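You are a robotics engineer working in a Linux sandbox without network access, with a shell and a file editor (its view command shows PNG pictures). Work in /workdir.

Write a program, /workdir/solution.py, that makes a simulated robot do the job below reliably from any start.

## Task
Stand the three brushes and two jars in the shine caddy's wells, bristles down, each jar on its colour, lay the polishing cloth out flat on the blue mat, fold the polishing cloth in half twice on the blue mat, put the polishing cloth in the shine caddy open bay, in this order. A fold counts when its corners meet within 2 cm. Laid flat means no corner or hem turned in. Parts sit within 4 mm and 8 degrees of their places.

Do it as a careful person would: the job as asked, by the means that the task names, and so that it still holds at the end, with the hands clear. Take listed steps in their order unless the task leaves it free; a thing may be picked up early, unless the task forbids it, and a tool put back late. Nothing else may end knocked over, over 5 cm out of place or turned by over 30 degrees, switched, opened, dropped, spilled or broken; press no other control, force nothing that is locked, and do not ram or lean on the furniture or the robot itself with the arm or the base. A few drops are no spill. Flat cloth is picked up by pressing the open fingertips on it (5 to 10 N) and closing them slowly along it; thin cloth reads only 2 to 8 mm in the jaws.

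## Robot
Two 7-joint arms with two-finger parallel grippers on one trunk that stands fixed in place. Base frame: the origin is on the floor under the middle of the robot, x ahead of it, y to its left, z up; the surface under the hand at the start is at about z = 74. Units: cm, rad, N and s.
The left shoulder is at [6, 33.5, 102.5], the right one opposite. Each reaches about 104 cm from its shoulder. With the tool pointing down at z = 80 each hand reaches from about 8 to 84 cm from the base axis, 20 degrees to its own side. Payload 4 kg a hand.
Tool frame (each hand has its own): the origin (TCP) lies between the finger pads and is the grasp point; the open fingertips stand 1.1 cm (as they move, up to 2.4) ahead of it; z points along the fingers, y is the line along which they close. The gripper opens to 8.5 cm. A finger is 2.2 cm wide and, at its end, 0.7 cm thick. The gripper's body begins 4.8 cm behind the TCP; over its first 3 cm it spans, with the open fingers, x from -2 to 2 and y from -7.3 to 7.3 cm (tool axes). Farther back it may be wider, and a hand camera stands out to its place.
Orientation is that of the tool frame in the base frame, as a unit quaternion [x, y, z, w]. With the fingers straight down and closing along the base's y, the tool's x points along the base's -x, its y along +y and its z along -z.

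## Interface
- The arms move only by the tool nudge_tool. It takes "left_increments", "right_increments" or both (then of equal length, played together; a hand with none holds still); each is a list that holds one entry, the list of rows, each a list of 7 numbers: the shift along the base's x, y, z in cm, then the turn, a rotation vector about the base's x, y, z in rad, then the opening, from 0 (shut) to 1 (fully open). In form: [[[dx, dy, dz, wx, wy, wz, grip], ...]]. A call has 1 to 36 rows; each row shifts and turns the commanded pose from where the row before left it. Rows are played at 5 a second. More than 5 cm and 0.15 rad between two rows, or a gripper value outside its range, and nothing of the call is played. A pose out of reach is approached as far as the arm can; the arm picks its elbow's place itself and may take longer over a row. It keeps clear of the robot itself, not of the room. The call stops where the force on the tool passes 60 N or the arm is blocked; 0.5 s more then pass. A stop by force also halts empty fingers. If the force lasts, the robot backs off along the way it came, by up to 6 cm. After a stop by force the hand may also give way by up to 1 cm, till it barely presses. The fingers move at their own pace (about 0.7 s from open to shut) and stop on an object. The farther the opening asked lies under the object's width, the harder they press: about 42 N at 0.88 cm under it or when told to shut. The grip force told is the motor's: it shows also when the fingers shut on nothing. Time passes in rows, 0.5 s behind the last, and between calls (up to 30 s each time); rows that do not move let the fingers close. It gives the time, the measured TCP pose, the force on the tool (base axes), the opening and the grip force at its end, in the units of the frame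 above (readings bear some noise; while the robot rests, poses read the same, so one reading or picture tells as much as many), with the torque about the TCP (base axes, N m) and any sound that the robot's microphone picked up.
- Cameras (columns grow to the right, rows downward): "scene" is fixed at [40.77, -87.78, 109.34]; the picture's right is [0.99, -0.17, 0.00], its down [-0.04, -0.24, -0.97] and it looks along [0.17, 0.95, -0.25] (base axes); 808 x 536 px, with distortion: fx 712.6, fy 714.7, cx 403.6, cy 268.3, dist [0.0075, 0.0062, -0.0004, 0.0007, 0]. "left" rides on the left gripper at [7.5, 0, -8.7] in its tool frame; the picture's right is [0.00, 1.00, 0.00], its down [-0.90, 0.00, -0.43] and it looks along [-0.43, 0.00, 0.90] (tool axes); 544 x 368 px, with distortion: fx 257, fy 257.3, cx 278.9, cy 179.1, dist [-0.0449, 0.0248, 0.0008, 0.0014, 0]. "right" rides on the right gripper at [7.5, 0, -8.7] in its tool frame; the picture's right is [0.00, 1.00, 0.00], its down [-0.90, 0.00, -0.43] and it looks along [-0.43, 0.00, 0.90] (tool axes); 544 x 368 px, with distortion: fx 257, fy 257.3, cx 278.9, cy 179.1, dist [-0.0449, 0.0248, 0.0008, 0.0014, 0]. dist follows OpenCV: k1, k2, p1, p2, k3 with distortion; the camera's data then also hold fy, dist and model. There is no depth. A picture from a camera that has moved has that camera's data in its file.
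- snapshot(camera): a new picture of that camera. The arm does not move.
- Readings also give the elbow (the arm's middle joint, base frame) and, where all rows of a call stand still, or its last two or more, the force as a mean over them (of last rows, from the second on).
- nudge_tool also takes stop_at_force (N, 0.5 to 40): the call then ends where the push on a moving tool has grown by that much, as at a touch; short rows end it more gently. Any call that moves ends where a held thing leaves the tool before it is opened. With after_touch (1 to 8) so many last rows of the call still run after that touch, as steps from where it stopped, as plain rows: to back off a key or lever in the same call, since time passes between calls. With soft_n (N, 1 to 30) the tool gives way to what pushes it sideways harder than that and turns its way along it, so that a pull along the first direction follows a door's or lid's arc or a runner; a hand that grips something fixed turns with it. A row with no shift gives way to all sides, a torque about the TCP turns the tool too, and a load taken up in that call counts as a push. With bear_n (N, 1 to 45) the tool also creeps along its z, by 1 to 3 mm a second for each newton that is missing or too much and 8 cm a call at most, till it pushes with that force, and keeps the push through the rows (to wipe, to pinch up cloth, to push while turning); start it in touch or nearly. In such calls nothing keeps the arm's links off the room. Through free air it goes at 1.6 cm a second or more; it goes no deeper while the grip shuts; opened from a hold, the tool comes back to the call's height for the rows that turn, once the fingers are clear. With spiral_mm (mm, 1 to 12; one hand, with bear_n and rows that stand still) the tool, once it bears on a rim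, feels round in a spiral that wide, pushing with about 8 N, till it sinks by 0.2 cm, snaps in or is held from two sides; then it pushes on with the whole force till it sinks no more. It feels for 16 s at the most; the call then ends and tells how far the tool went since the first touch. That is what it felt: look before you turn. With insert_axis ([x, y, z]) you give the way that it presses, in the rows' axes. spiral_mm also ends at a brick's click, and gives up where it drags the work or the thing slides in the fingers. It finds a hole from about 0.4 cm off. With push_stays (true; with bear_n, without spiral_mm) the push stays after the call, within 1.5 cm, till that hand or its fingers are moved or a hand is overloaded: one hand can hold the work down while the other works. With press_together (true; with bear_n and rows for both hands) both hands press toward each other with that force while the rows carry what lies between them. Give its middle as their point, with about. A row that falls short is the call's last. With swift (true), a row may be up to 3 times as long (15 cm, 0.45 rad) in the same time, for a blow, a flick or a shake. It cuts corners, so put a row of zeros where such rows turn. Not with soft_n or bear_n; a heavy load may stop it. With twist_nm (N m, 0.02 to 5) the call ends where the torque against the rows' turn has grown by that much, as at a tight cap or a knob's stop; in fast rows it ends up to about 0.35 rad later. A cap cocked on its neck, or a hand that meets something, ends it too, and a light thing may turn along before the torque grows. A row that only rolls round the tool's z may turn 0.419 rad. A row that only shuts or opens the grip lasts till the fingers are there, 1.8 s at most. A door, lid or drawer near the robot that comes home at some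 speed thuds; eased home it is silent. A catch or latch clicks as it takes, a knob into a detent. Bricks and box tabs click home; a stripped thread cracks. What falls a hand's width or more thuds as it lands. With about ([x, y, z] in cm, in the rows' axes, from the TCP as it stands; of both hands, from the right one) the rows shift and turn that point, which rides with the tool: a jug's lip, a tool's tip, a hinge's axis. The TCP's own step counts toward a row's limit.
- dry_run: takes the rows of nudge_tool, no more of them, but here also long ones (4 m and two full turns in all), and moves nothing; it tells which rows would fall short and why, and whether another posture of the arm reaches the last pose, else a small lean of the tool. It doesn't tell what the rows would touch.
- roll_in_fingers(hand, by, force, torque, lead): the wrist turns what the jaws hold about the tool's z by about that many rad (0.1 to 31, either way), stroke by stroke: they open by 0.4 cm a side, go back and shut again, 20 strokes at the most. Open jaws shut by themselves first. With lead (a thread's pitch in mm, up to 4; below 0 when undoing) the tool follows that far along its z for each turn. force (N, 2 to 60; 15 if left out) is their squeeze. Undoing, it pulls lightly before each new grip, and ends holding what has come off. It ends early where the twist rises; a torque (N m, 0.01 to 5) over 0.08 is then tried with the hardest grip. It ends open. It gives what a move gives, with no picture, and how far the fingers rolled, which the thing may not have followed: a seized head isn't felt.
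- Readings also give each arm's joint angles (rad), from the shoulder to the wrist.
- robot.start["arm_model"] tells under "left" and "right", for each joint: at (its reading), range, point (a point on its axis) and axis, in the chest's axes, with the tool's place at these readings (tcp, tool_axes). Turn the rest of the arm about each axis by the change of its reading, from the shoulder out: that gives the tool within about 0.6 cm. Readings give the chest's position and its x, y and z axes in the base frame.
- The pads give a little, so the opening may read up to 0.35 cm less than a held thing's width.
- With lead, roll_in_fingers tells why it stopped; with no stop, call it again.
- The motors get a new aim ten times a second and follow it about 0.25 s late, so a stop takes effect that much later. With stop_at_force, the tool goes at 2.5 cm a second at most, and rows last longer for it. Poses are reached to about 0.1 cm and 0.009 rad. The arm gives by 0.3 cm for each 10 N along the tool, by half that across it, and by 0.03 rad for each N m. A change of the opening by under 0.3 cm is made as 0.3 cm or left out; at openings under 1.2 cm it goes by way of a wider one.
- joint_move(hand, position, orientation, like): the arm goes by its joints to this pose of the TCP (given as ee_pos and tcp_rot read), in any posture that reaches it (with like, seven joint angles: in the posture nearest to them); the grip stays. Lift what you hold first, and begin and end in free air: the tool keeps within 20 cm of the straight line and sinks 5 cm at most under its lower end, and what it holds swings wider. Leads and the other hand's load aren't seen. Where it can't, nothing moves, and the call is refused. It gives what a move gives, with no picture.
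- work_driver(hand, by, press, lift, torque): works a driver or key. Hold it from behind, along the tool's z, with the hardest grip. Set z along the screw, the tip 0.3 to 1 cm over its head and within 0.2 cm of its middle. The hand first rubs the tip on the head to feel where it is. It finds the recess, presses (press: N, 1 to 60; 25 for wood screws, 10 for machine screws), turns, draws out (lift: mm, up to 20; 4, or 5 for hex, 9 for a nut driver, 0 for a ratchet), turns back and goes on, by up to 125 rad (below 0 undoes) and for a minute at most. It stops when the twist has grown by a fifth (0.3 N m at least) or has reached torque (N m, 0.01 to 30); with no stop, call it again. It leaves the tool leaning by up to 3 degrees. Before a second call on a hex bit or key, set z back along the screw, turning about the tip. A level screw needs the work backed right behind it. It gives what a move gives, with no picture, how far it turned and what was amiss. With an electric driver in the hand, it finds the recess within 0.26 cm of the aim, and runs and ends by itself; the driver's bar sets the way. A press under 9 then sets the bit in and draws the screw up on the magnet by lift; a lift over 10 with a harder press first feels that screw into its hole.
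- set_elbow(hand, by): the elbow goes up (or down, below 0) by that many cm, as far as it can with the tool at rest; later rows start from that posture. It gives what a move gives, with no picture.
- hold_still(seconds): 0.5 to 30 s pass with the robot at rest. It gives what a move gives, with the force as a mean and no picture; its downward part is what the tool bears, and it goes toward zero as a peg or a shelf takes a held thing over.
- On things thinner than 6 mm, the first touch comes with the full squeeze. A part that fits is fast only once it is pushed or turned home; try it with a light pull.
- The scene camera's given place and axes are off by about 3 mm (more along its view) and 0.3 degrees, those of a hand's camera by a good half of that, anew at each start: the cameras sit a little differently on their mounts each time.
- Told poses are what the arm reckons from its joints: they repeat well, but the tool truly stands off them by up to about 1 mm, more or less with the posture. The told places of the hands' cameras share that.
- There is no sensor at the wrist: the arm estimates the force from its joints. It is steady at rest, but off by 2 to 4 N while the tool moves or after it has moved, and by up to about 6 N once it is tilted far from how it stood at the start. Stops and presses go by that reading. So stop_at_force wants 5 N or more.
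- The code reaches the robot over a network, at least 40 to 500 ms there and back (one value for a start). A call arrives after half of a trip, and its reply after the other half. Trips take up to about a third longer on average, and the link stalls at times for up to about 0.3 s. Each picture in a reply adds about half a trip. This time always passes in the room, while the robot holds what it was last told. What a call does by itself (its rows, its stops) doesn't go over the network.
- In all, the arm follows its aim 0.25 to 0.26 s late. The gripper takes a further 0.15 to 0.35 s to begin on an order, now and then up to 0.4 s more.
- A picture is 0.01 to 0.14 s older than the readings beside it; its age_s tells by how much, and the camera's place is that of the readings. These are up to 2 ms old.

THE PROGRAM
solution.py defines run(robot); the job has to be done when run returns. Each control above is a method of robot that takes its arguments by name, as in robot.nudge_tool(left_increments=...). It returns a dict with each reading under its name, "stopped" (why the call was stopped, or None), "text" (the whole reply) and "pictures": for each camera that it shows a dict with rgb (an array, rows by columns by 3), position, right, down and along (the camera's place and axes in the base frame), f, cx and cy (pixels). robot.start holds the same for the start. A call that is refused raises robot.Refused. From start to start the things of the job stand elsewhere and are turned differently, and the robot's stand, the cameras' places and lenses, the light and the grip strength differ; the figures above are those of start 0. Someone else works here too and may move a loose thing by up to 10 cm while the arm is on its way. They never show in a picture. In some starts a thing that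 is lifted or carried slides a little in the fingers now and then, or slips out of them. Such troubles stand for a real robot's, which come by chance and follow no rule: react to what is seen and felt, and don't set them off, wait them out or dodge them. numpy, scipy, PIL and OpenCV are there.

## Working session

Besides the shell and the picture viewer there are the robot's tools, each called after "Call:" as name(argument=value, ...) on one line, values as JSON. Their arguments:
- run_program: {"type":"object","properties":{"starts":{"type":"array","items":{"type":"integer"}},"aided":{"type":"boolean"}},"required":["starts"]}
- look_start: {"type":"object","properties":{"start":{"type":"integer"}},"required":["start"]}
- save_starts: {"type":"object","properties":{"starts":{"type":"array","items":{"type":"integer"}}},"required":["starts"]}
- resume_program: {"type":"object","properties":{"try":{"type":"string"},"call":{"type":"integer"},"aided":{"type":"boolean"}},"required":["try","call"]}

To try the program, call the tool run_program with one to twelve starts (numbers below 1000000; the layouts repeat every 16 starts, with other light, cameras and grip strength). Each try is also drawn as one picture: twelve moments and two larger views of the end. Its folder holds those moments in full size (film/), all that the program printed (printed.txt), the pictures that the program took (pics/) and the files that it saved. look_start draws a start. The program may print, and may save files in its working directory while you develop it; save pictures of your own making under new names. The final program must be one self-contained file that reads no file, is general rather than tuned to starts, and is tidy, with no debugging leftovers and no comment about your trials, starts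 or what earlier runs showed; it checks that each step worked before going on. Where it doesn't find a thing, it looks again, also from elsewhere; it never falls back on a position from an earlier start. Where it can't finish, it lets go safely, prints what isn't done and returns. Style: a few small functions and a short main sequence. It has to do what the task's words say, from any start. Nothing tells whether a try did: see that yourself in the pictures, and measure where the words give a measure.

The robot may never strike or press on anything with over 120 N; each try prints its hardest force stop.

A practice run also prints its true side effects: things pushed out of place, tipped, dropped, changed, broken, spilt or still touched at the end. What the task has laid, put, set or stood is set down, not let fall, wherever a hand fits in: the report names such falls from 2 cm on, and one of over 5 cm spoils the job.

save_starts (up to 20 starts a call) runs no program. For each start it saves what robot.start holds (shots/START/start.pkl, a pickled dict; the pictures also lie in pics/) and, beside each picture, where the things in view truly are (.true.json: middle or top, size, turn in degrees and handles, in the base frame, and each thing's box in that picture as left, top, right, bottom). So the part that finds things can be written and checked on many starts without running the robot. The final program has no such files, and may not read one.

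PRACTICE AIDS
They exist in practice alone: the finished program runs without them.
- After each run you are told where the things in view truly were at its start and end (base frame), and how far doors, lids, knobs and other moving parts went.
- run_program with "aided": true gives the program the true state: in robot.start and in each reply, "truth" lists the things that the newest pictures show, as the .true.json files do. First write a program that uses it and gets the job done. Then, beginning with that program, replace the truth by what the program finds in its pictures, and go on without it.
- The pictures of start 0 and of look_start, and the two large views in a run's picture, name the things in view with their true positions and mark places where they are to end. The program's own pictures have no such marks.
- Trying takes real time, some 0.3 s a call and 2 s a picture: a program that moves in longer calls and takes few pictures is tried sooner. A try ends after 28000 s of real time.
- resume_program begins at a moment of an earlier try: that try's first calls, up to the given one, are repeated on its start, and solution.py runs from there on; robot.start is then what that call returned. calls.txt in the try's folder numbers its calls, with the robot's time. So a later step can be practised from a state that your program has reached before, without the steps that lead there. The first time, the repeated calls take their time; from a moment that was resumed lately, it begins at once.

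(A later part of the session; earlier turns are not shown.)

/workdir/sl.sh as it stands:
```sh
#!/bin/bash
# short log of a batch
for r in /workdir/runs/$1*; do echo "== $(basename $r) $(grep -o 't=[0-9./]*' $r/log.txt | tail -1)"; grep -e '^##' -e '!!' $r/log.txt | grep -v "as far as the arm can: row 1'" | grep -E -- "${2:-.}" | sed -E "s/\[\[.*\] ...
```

```bash
cd /workdir; ./sl.sh 066 'deep|DO|STEP|flaw|skew|trouble|FAILED|hems|## w|meet (round|ironed|f1|took2|hang|laid|f2|moved)' 2000
```

```text
== 066_start18 t=596.5/1782
deep True [10, 22, 35];STEP round;meet round o0.26;flaw [75.3 -5.8] [15.5 13.2 15.2 16.6] [0.2 0.9 2.3 1.9] 1.6 220;DO None;w l 0.41;w r 0.2;w l 0.31;w l 0.2;trouble the cloth slipped out of the fingers;STEP round;meet round o0.34;flaw [65. 3.1] [21.1 11.2 31.2 13.3] [1.8 0.4 3. 0.2] 2.3 273;DO None;w l 0.17;w r 0.27;w l 0.2;w r 0.31;w l 0.24;trouble the cloth does not open;STEP round;meet round 31=4.9 o0.3;flaw [70.7 2.1] [ 7.8 25. 34.8 10.2] [1.6 1.1 1.8 3.1] 3.3 237;DO None;w l 0.24;w r 0.2;w l 0.51;w r 0.2;w l 0.31;trouble the cloth does not open;STEP round;meet round 21=2.4 30=5.8 o0.29;flaw [67.8 -1.6] [27.6 9.7 24.5 9.9] [0.6 0.9 2.3 1.6] 0.8 239;DO None;w r 0.2;w l 0.31;w r 0.24;w r 0.17;STEP last;flaw [73. 4.7] [26.2 22.5 32.3 22.6] [0.4 7.8 1.1 1.5] 6.9 492;FAILED the cloth could not be laid flat;

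== 066_start19 t=606.8/1610
deep [35, 10, 22];STEP round;meet round o0.27;flaw [72.9 10.6] [15.3 14.2 21. 14.6] [0.9 0.4 3.8 3.5] 1.6 217;DO None;w r 0.37;w l 0.31;w r 0.2;w l 0.0;w l 0.24;STEP round;meet round o0.72;flaw [71.5 14.9] [31. 22.2 26. 19.8] [0.2 1.4 2.5 0.4] 0.5 590;DO left;w r 0.2;w l 0.0;w l 0.17;STEP round;meet round o0.95;flaw [71.2 14.1] [32.4 24.8 31.8 24.9] [0.9 0.2 0.1 1.2] 0.3 792;STEP ironed;meet ironed o0.98;flaw [74.5 11. ] [32.8 25.4 32.3 25. ] [0. 0.4 0.2 0. ] 0.2 820;skew 0.6 [ 3.7 -1.9] -6;STEP ironed;meet ironed o0.99;flaw [71.2 12.8] [32.7 25.4 32.1 25.2] [0.1 0.2 0.3 0.2] 0.1 820;skew 0.5 [ 0.4 -0.1] -1;flaw [71.2 12.8] [32.7 25.4 32.1 25.2] [0.1 0.2 0.3 0.2] 0.1 820;w r 0.24;w l 0.24;meet hang1 21=1.0 30=4.6 o0.12;STEP f1;meet f1 21=1.2 30=2.7 o0.5;hand hems [0. 0.] 0.3 0.033 0.007;hand hems [ 0. -0.4] 0.3 0.036 0.009;hand hems [ 0. -0.45] 0.3 0.044 0.009;hand hems [ 0. -0.3] 0.3 0.051 0.009;hand hems [ 0. -0.42] 0.3 0.194 0.008;hand hems [ 0. -0.44] 0.3 0.267 0.01;hand hems [ 0. -0.55] 0.3 0.309 0.012;w l 0.31;w r 0.41;meet took2 21=1.3 30=2.9 o0.44;meet hang 10=3.2 31=5.5 32=3.2 o0.11;meet laid35 10=1.7 32=1.9 o0.28;meet hang 10=3.2 32=1.4 o0.11;meet laid10 10=2.0 32=1.0 o0.28;meet hang 10=3.1 32=0.9 o0.11;meet laid22 10=1.7 32=0.7 o0.28;STEP f2;meet f2 10=1.8 32=0.7 o0.3;w l 0.24;w r 0.54;meet hang 10=2.6 32=0.9 o0.1;meet laid8 10=2.3 32=1.0 o0.28;STEP moved;meet moved 10=2.3 32=1.0 o0.29;

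== 066_start20 t=633.0/1682
deep True [22, 35, 10];STEP round;meet round 10=7.9 o0.25;flaw [78.3 3.6] [14.7 10.6 16.9 17.1] [0.6 0.1 3.8 2.5] 2.7 194;DO None;w r 0.28;w l 0.0;w l 0.25;w l 0.2;STEP round;meet round o0.66;flaw [74. 11.7] [30.1 17.8 28.3 21.3] [1.3 1.4 0.3 1.5] 1.3 560;DO left;w r 0.25;w l 0.31;STEP round;meet round o0.87;flaw [71.6 14.6] [32.2 22.6 31.8 22.4] [0.2 0.3 0.1 0.2] 0.2 724;DO left;w r 0.2;w l 0.28;STEP round;meet round o0.9;flaw [71.4 13.7] [32.8 21.9 29.8 26.2] [0.5 0.6 0.3 0.8] 0.4 744;DO right;w r 0.11;w r 0.39;w l 0.2;STEP round;meet round o0.86;flaw [68.9 12.1] [33. 20.3 30.9 23.4] [0.6 0.3 0. 0.7] 0.9 701;DO near;w l 0.2;w r 0.0;w r 0.31;STEP round;meet round o0.83;flaw [70.6 11. ] [30.4 23.8 24.8 25.5] [0.6 1. 0. 0.4] 0.7 675;DO None;w r 0.39;w l 0.0;w l 0.28;w l 0.25;STEP last;flaw [70.7 13.7] [30.9 26. 30.2 22.7] [0.4 0.8 0.8 0.1] 0.4 737;FAILED the cloth could not be laid flat;

== 066_start21 t=570.4/1630
deep True [10, 22, 35];STEP round;meet round 32=4.7 o0.27;flaw [78.8 0.8] [16. 15. 17.1 13.2] [2.2 0.2 2.6 2. ] 1.1 221;DO None;w l 0.24;w r 0.16;w l 0.12;w l 0.2;STEP round;meet round o0.89;flaw [69.7 4.7] [31.2 26.3 29.6 22.8] [0. 0.8 0.4 0.1] 0.3 745;DO near;w l 0.28;w r 0.16;trouble the cloth slipped out of the fingers;STEP round;meet round o0.34;flaw [66.9 4.6] [31.2 16.9 29.4 4.5] [2.3 1.3 4.5 0. ] 2.4 278;DO None;w l 0.48;w r 0.2;w l 0.24;w r 0.32;w l 0.24;trouble the cloth does not open;STEP round;meet round 21=2.2 31=7.4 32=7.8 o0.27;flaw [63.2 1.2] [28.5 7.3 30.1 9.7] [2.7 1.5 0.4 1.6] 1.5 217;DO None;w r 0.24;w l 0.28;w r 0.32;w l 0.28;w r 0.24;trouble the cloth does not open;STEP last;flaw [68.6 7.9] [23.6 17.4 15.1 9.6] [1.2 2. 0.2 0.6] 1.5 239;FAILED the cloth could not be laid flat;

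== 066_start22 t=774.0/1842
deep [10, 22, 35];STEP round;meet round o0.26;flaw [79.5 -0.8] [13.7 12.4 18.3 17.6] [0.5 0.3 4. 2.5] 2.9 216;DO None;w r 0.32;w l 0.16;w r 0.2;w l 0.2;STEP round;meet round o0.89;flaw [70.9 1.9] [30.3 26. 29.5 24. ] [1. 0.6 0.3 0.3] 0.1 744;DO near;w l 0.16;w r 0.07;w r 0.2;STEP round;meet round o0.96;flaw [69.7 1.9] [32. 25.6 31.8 25.3] [0.3 0.2 0.6 0.5] 0.4 803;STEP ironed;meet ironed o0.97;flaw [69.6 1.6] [32.3 24.8 31.8 25.4] [0.3 0.1 0.7 0.1] 0.3 802;skew 0.3 [-1.2 -1.5] -3;flaw [69.6 1.6] [32.3 24.8 31.8 25.4] [0.3 0.1 0.7 0.1] 0.3 802;DO left;w r 0.12;w r 0.2;w l 0.2;STEP round;meet round o0.95;flaw [68.4 3. ] [33. 25.6 31.4 25.2] [0.9 0.7 0.5 0.2] 0.3 807;trouble the cloths corner is not where it was;STEP round;meet round o0.97;flaw [71.7 5.7] [32.3 25.3 32.3 25.7] [0.5 0.5 0.6 0.3] 0.2 818;trouble the cloths corner is not where it was;STEP round;meet round o0.97;flaw [75.2 9.1] [32.7 25.5 32.4 25.6] [0.4 0.4 0.7 0.1] 0.2 826;trouble the cloths corner is not where it was;STEP round;meet round o0.9;flaw [77.9 11.3] [34. 24.4 29.8 22.2] [1. 0.2 0.8 1.3] 0.4 729;DO near;w l 0.16;w r 0.2;STEP last;flaw [70.1 2.4] [33.1 25.1 31.6 25.8] [0.4 0.4 0.2 0.6] 0.4 816;w r 0.2;w l 0.2;meet hang1 21=3.1 30=2.2 o0.14;STEP f1;meet f1 21=1.8 30=1.0 o0.5;hand hems [-0. -0.1] 0.7 0.021 0.002;hand hems [-0. -0.04] 0.3 0.162 0.004;hand hems [-0. -0.] 0.65 0.234 0.004;w l 0.32;w r 0.32;meet took2 21=1.8 30=0.7 o0.46;meet hang 10=5.5 20=2.6 21=3.3 30=0.7 31=5.0 32=2.0 o0.09;meet laid10 10=3.5 20=2.0 21=2.3 30=1.2 31=3.0 32=1.0 o0.24;meet hang 10=5.2 20=2.9 21=2.7 30=0.9 31=4.4 32=2.0 o0.08;meet laid22 10=3.4 20=1.8 21=2.5 30=1.1 31=2.9 32=0.9 o0.25;meet hang 10=5.6 20=2.3 21=3.6 30=0.5 31=5.2 32=1.8 o0.08;meet laid35 10=3.5 20=1.6 21=2.6 30=1.0 31=3.1 32=0.9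 o0.25;STEP f2;meet f2 10=3.4 20=1.7 21=2.4 30=1.0 31=3.0 32=1.0 o0.26;w l 0.79;w r 0.43;meet hang 10=5.7 20=2.4 21=4.1 30=0.5 31=5.4 32=1.9 o0.06;meet laid8 10=5.0 20=2.1 21=4.1 30=0.5 31=5.0 32=1.7 o0.24;STEP moved;meet move

== 066_start23 t=561.6/1394
deep [10, 22, 35];STEP round;meet round o0.27;flaw [78.6 -0.3] [16. 17.3 13.8 16.6] [0.8 4.6 0.8 2. ] 2.4 216;DO None;w l 0.24;w r 0.24;trouble the hands cannot get there;STEP round;meet round o0.55;flaw [64. 5.] [17.7 39.1 27.2 11.1] [3.4 0.5 0.7 1.6] 3.5 447;DO None;w l 0.0;w l 0.24;trouble the hands cannot get there;STEP round;meet round 21=3.9 o0.45;flaw [60.8 4.4] [23.1 19.1 33. 12.4] [2.5 0.3 4. 1.7] 2.0 373;DO None;w l 0.35;trouble the hands cannot get there;STEP round;meet round 10=5.7 o0.27;flaw [74.7 4.3] [14.5 21.2 13.9 15.1] [2.2 2.6 0.3 2.2] 2.0 233;DO None;w l 0.0;w l 0.19;trouble the hands cannot get there;STEP round;meet round o0.38;flaw [62.5 6.8] [18.8 17.6 25.8 15.2] [3.6 2.7 2.6 0. ] 2.4 321;DO None;w r 0.24;w l 0.32;w r 0.19;w l 0.32;w r 0.16;trouble the cloth does not open;STEP last;flaw [68.3 5.9] [12.5 32.2 14. 21.6] [1.7 1.7 6.4 0.9] 5.2 260;FAILED the cloth could not be laid flat;

== 066_start24 t=797.0/1760
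deep [22, 35, 10];STEP round;meet round o0.33;flaw [80.7 1.1] [16.9 16. 19. 16.9] [0.3 0.4 3.5 2.2] 2.2 273;DO None;w l 0.28;w r 0.19;w l 0.25;w l 0.09;w l 0.19;STEP round;meet round o0.79;flaw [72.6 2.9] [30.3 24.2 28.6 20.6] [0.3 0.4 0.3 0.3] 0.2 665;DO left;w r 0.15;w l 0.19;STEP round;meet round o0.96;flaw [71.7 4. ] [32.8 25.8 32.2 23.8] [0.4 0.4 0.3 0.3] 0.2 804;STEP ironed;meet ironed o0.96;flaw [71.8 3.9] [32.7 25.4 32. 24.1] [0.3 0.3 0.2 0.2] 0.2 799;skew 2.0 [0.7 0.9] -2;STEP ironed;meet ironed o0.97;flaw [71.2 2.9] [32.5 24.9 32.6 24.9] [0.1 0.3 0.1 0.8] 0.2 810;skew -1.4 [ 0.1 -0.1] -3;STEP ironed;meet ironed o0.99;flaw [71.2 2.9] [32.4 25.2 32.5 25.1] [0.2 0.1 0.1 0.8] 0.1 816;skew 0.7 [ 0.1 -0.1] 0;STEP ironed;meet ironed o0.99;flaw [71.2 3. ] [32.5 25.5 32.5 25.1] [0.1 0.2 0. 0.9] 0.1 821;DO near;w l 0.12;w l 0.25;w r 0.0;w r 0.19;STEP round;meet round o0.95;flaw [69.8 3.4] [31.1 25.2 31.6 25.6] [0.4 0.7 0.6 1. ] 0.1 789;trouble the cloths corner is not where it was;STEP round;meet round o0.97;flaw [63.9 8.7] [32.1 25.8 32. 25.7] [0.4 0.9 0.8 1.3] 0.2 815;STEP ironed;meet ironed o0.97;flaw [66.8 5.6] [32.7 25.7 32.1 24.8] [0.2 0.9 0.1 0.3] 0.1 815;skew -0.9 [-4.3 2.6] -6;STEP ironed;meet ironed o0.86;flaw [69.4 4.2] [33.2 23.2 26.6 24.8] [1. 0.9 0.1 0.5] 2.1 718;DO left;w r 0.15;w l 0.15;STEP last;flaw [70.3 2.3] [32.3 25.5 32.4 25.4] [0.4 0.2 0.5 0.1] 0.1 822;w r 0.19;w l 0.25;meet hang1 21=0.9 30=0.9 o0.14;STEP f1;meet f1 21=0.6 30=0.9 o0.51;hand hems [ 0. -0.05] 0.55 0.02 0.002;hand hems [ 0. -0.2] 0.6 0.014 0.003;hand hems [ 0. -0.49] 0.3 0.028 0.002;hand hems [ 0. -0.21] 0.3 0.296 0.003;hand hems [-0. 0.02] 1.0 0.197 0.002;w l 0.28;w r 0.28;meet took2 21=1.6 30=0.8 o0.47;meet hang 10=3.1 20=5.4 21=7.9 30=6.8 32=2.3 o0.09;meet laid22 10=2.9 20=6.4 30=7.8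 32=2.2 o0.3;meet hang 10=3.0 20=6.5 30=7.9 32=1.8 o0.09;meet laid35 10=2.9 20=7.0 32=1.8 o0.29;meet hang 10=2.9 20=6.7 30=7.9 32=1.5 o0.08;meet laid10 10=2.5 20=7.1 32=1.8 o0.28;STEP f2;meet f2 10

== 066_start26 t=537.0/1491
deep True [22, 35, 10];STEP round;meet round 10=6.4 o0.25;flaw [74.4 -6.7] [15. 15. 13.8 16.7] [0.2 0.6 0.8 3.6] 2.0 213;DO None;w l 0.23;w r 0.32;w l 0.17;trouble the cloth slipped out of the fingers;STEP round;meet round 31=5.6 32=5.6 o0.27;flaw [53.5 3. ] [14.8 18. 12.7 14.9] [0.1 3.2 1.9 0.1] 1.7 202;DO None;w r 0.32;w l 0.21;w r 0.23;w l 0.36;w r 0.27;trouble the cloth does not open;STEP round;meet round 21=4.1 30=5.6 o0.32;flaw [68.1 7.7] [20.7 15.5 24.5 10.8] [2.8 0.8 4.3 1. ] 2.1 255;DO None;w l 0.17;w r 0.23;w r 0.21;STEP round;meet round o0.86;flaw [70.8 1.3] [31. 25.8 28.5 23.4] [0.1 0.7 0.7 0.2] 1.1 720;DO near;w l 0.21;w r 0.21;STEP round;meet round o0.96;flaw [69.4 4.8] [31.9 24.9 32.5 25.4] [0.1 0.2 0.1 0.1] 0.1 807;trouble the cloths corner is not where it was;STEP round;meet round o0.82;flaw [71.3 1.1] [33.1 25.8 22.6 25.3] [1.8 1.6 0.3 0.8] 1.1 684;DO left;w r 0.23;w l 0.23;STEP last;flaw [69.6 5.2] [32.9 21.7 31. 21.3] [0.6 0.7 0.2 0.2] 0.7 694;FAILED the cloth could not be laid flat;

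== 066_start27 t=574.4/1366
deep [22, 35, 10];STEP round;meet round o0.24;flaw [79.5 -7.7] [14.3 13.4 20. 16.8] [0.2 0.4 3.8 3.9] 2.6 210;DO None;w l 0.21;w r 0.24;w l 0.28;w r 0.07;w r 0.21;w r 0.17;STEP round;meet round o0.66;flaw [72.4 3.2] [29. 18.8 29.6 20.5] [0. 2.7 0.7 0.9] 1.5 555;DO right;w r 0.17;w l 0.21;STEP round;meet round o0.9;flaw [70.3 3.7] [32.4 24.1 30.6 24.3] [1.7 0.3 0.3 0.4] 0.3 756;trouble the cloths corner is not where it was;STEP round;meet round o0.94;flaw [75.3 6.8] [31.2 25.7 32.1 23.8] [0.3 0.3 1. 0.2] 0.4 781;STEP ironed;meet ironed o0.96;flaw [76.6 8.1] [31.8 25.3 32.3 25.1] [0.9 0.2 0.5 0.1] 0.2 806;skew 0.7 [5.6 5.3] 2;STEP ironed;meet ironed o0.76;flaw [69.8 9.9] [35.6 4.1 48.6 28.3] [1. 3.3 7.2 2.6] 6.8 622;DO left;w r 0.17;w l 0.21;STEP round;meet round o0.91;flaw [71.6 3.6] [32.5 22.4 29.9 26.1] [1. 0.4 0.3 1.4] 0.3 750;DO left;w r 0.17;w l 0.17;STEP round;meet round o0.97;flaw [70.2 4.5] [32.7 25.7 31.1 24. ] [1.2 0.4 0.1 0.1] 0.9 801;STEP ironed;meet ironed o1.0;flaw [71. 4.8] [32.3 25.4 32.2 25.4] [1.3 0.1 0.1 0.1] 0.1 817;skew 0.1 [0. 2.] 0;flaw [71. 4.8] [32.3 25.4 32.2 25.4] [1.3 0.1 0.1 0.1] 0.1 817;DO near;w l 0.0;w l 0.21;w r 0.17;trouble the cloth slipped out of the fingers;STEP last;flaw [68. 4.2] [24.5 13.3 28.1 13.2] [5.6 1.7 1.5 1. ] 3.4 311;FAILED the cloth could not be laid flat;

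== 066_start28 t=543.5/1334
deep [22, 35, 10];STEP round;meet round 10=5.7 o0.27;flaw [73. -0.4] [15.7 15.3 13.6 16.9] [0.3 2. 0.9 2.7] 1.3 217;DO None;w l 0.24;w r 0.45;w l 0.24;w r 0.19;w r 0.16;trouble the cloth slipped out of the fingers;STEP round;meet round 30=7.7 31=3.9 o0.37;flaw [57.6 7.9] [13.9 19.8 17.4 27.7] [2.1 2.3 1. 1.7] 1.6 298;DO None;w l 0.0;w l 0.24;trouble the cloth slipped out of the fingers;STEP round;meet round 30=7.9 o0.31;flaw [58. 13.5] [18.8 19.3 9.4 24.7] [1. 7.5 1.4 0.2] 5.0 244;DO None;w l 0.19;trouble the cloth slipped out of the fingers;STEP round;meet round 31=5.9 o0.29;flaw [61.6 12.2] [20.9 14.8 8.9 32.6] [5.5 2.4 0.9 0.1] 3.4 231;DO None;w r 0.29;trouble the hands cannot get there;STEP round;meet round o0.3;flaw [63.4 8.3] [11.6 12.5 17.6 25.6] [0.2 1.7 0.2 0.9] 1.5 233;DO None;w l 0.24;trouble the cloth slipped out of the fingers;STEP round;meet round o0.3;flaw [61.8 6. ] [11.4 14. 18.4 21.5] [0.3 0.9 3. 1.2] 2.6 231;DO None;w l 0.24;trouble the hands cannot get there;STEP round;meet round 30=6.7 32=4.2 o0.24;flaw [57.7 10.4] [16.7 13.8 17.9 9.6] [0.8 1.9 2.7 0.4] 1.3 194;DO None;w l 0.24;trouble the hands cannot get there;STEP round;meet round 30=6.6 31=7.4 o0.23;flaw [63.8 5.7] [23.9 12.4 20. 8.9] [0. 0.3 1.8 0.4] 0.9 184;DO None;w r 0.45;w l 0.29;trouble the cloth slipped out of the fingers;STEP round;meet round 20=3.1 o0.27;flaw [66.4 12.1] [11.9 20. 19. 15.8] [2.5 3.4 0.4 2.1] 1.5 222;DO None;w l 0.32;trouble the cloth slipped out of the fingers;STEP last;flaw [64.9 12. ] [ 8.4 15.3 21.7 20.4] [0.5 2.3 0.5 2.6] 1.4 231;FAILED the cloth could not be laid flat;

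== 066_start29 t=593.7/1581
deep True [35, 10, 22];STEP round;meet round o0.29;flaw [81.8 -0.6] [14.3 16.2 17.8 16.9] [0.8 0.7 2.9 2.4] 1.3 245;DO None;w l 0.29;w r 0.23;w l 0.29;w r 0.2;STEP round;meet round o0.54;flaw [79.4 7.5] [54.1 50.4 30. 7.8] [ 8.2 23.7 0.5 1.2] 16.9 451;DO right;w r 0.2;w l 0.23;STEP round;meet round o0.71;flaw [71.7 10.5] [32.9 17.8 28. 21.2] [1.6 0.8 0.5 0. ] 0.8 594;DO left;w r 0.2;w l 0.23;STEP round;meet round o0.83;flaw [69.8 10.6] [32.9 22.4 30.6 20.2] [1.2 0.7 0. 0.3] 0.9 685;DO left;w r 0.23;w l 0.2;STEP round;meet round o0.86;flaw [70.8 9.7] [32.8 21.2 31.1 23.4] [0.7 0.5 0.2 0.1] 0.2 712;DO near;w l 0.0;w l 0.23;w r 0.23;STEP round;meet round o0.86;flaw [70. 8.9] [32.4 23.1 30.2 22.9] [0.9 0.6 0.1 0.1] 0.1 716;DO right;w r 0.32;w l 0.17;STEP round;meet round o0.87;flaw [67.2 11.2] [32.4 21.9 31.1 23. ] [0.7 0.4 0.2 0. ] 0.4 717;DO None;w l 0.0;w l 0.2;w r 0.23;w l 0.2;STEP last;flaw [74.5 6.3] [28.6 16.5 26.6 21.4] [0.7 0.3 0.4 0.1] 0.5 521;FAILED the cloth could not be laid flat;

== 066_start30 t=623.0/1653
deep [10, 22, 35];STEP round;meet round o0.31;flaw [83.3 -4.8] [15.4 14.5 19.6 18.7] [0.2 0.8 3.2 2.2] 0.9 255;DO None;w l 0.25;w r 0.28;w r 0.25;STEP round;meet round o0.57;flaw [73.6 3.1] [26.9 19.3 29.1 18. ] [0.1 0.2 1.4 0.4] 1.9 484;DO None;w r 0.25;w l 0.4;w r 0.15;STEP round;meet round o0.63;flaw [73.1 4.4] [28.4 18.6 30. 18.2] [0.2 1.5 0.5 0.8] 0.8 528;DO right;w r 0.15;w l 0.28;STEP round;meet round o0.95;flaw [71.3 3.5] [32.4 24.7 31.5 24.7] [0.6 0.3 0.1 0.8] 0.2 785;STEP ironed;meet ironed 32=4.6 o0.49;flaw [67. 0.9] [18.8 28.8 21.8 14.4] [2. 1.7 0.1 0.3] 2.0 414;DO near;w l 0.15;w r 0.28;STEP round;meet round o0.4;flaw [65.3 4.1] [15. 27.4 21.7 16.4] [3.3 1. 0.4 0.3] 3.8 326;DO None;w r 0.28;w l 0.78;w r 0.25;w l 0.28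;w l 0.19;STEP last;flaw [72.7 1.8] [31.4 25. 28.1 22.8] [0.9 0.6 0.8 1.8] 0.3 697;FAILED the cloth could not be laid flat;
```

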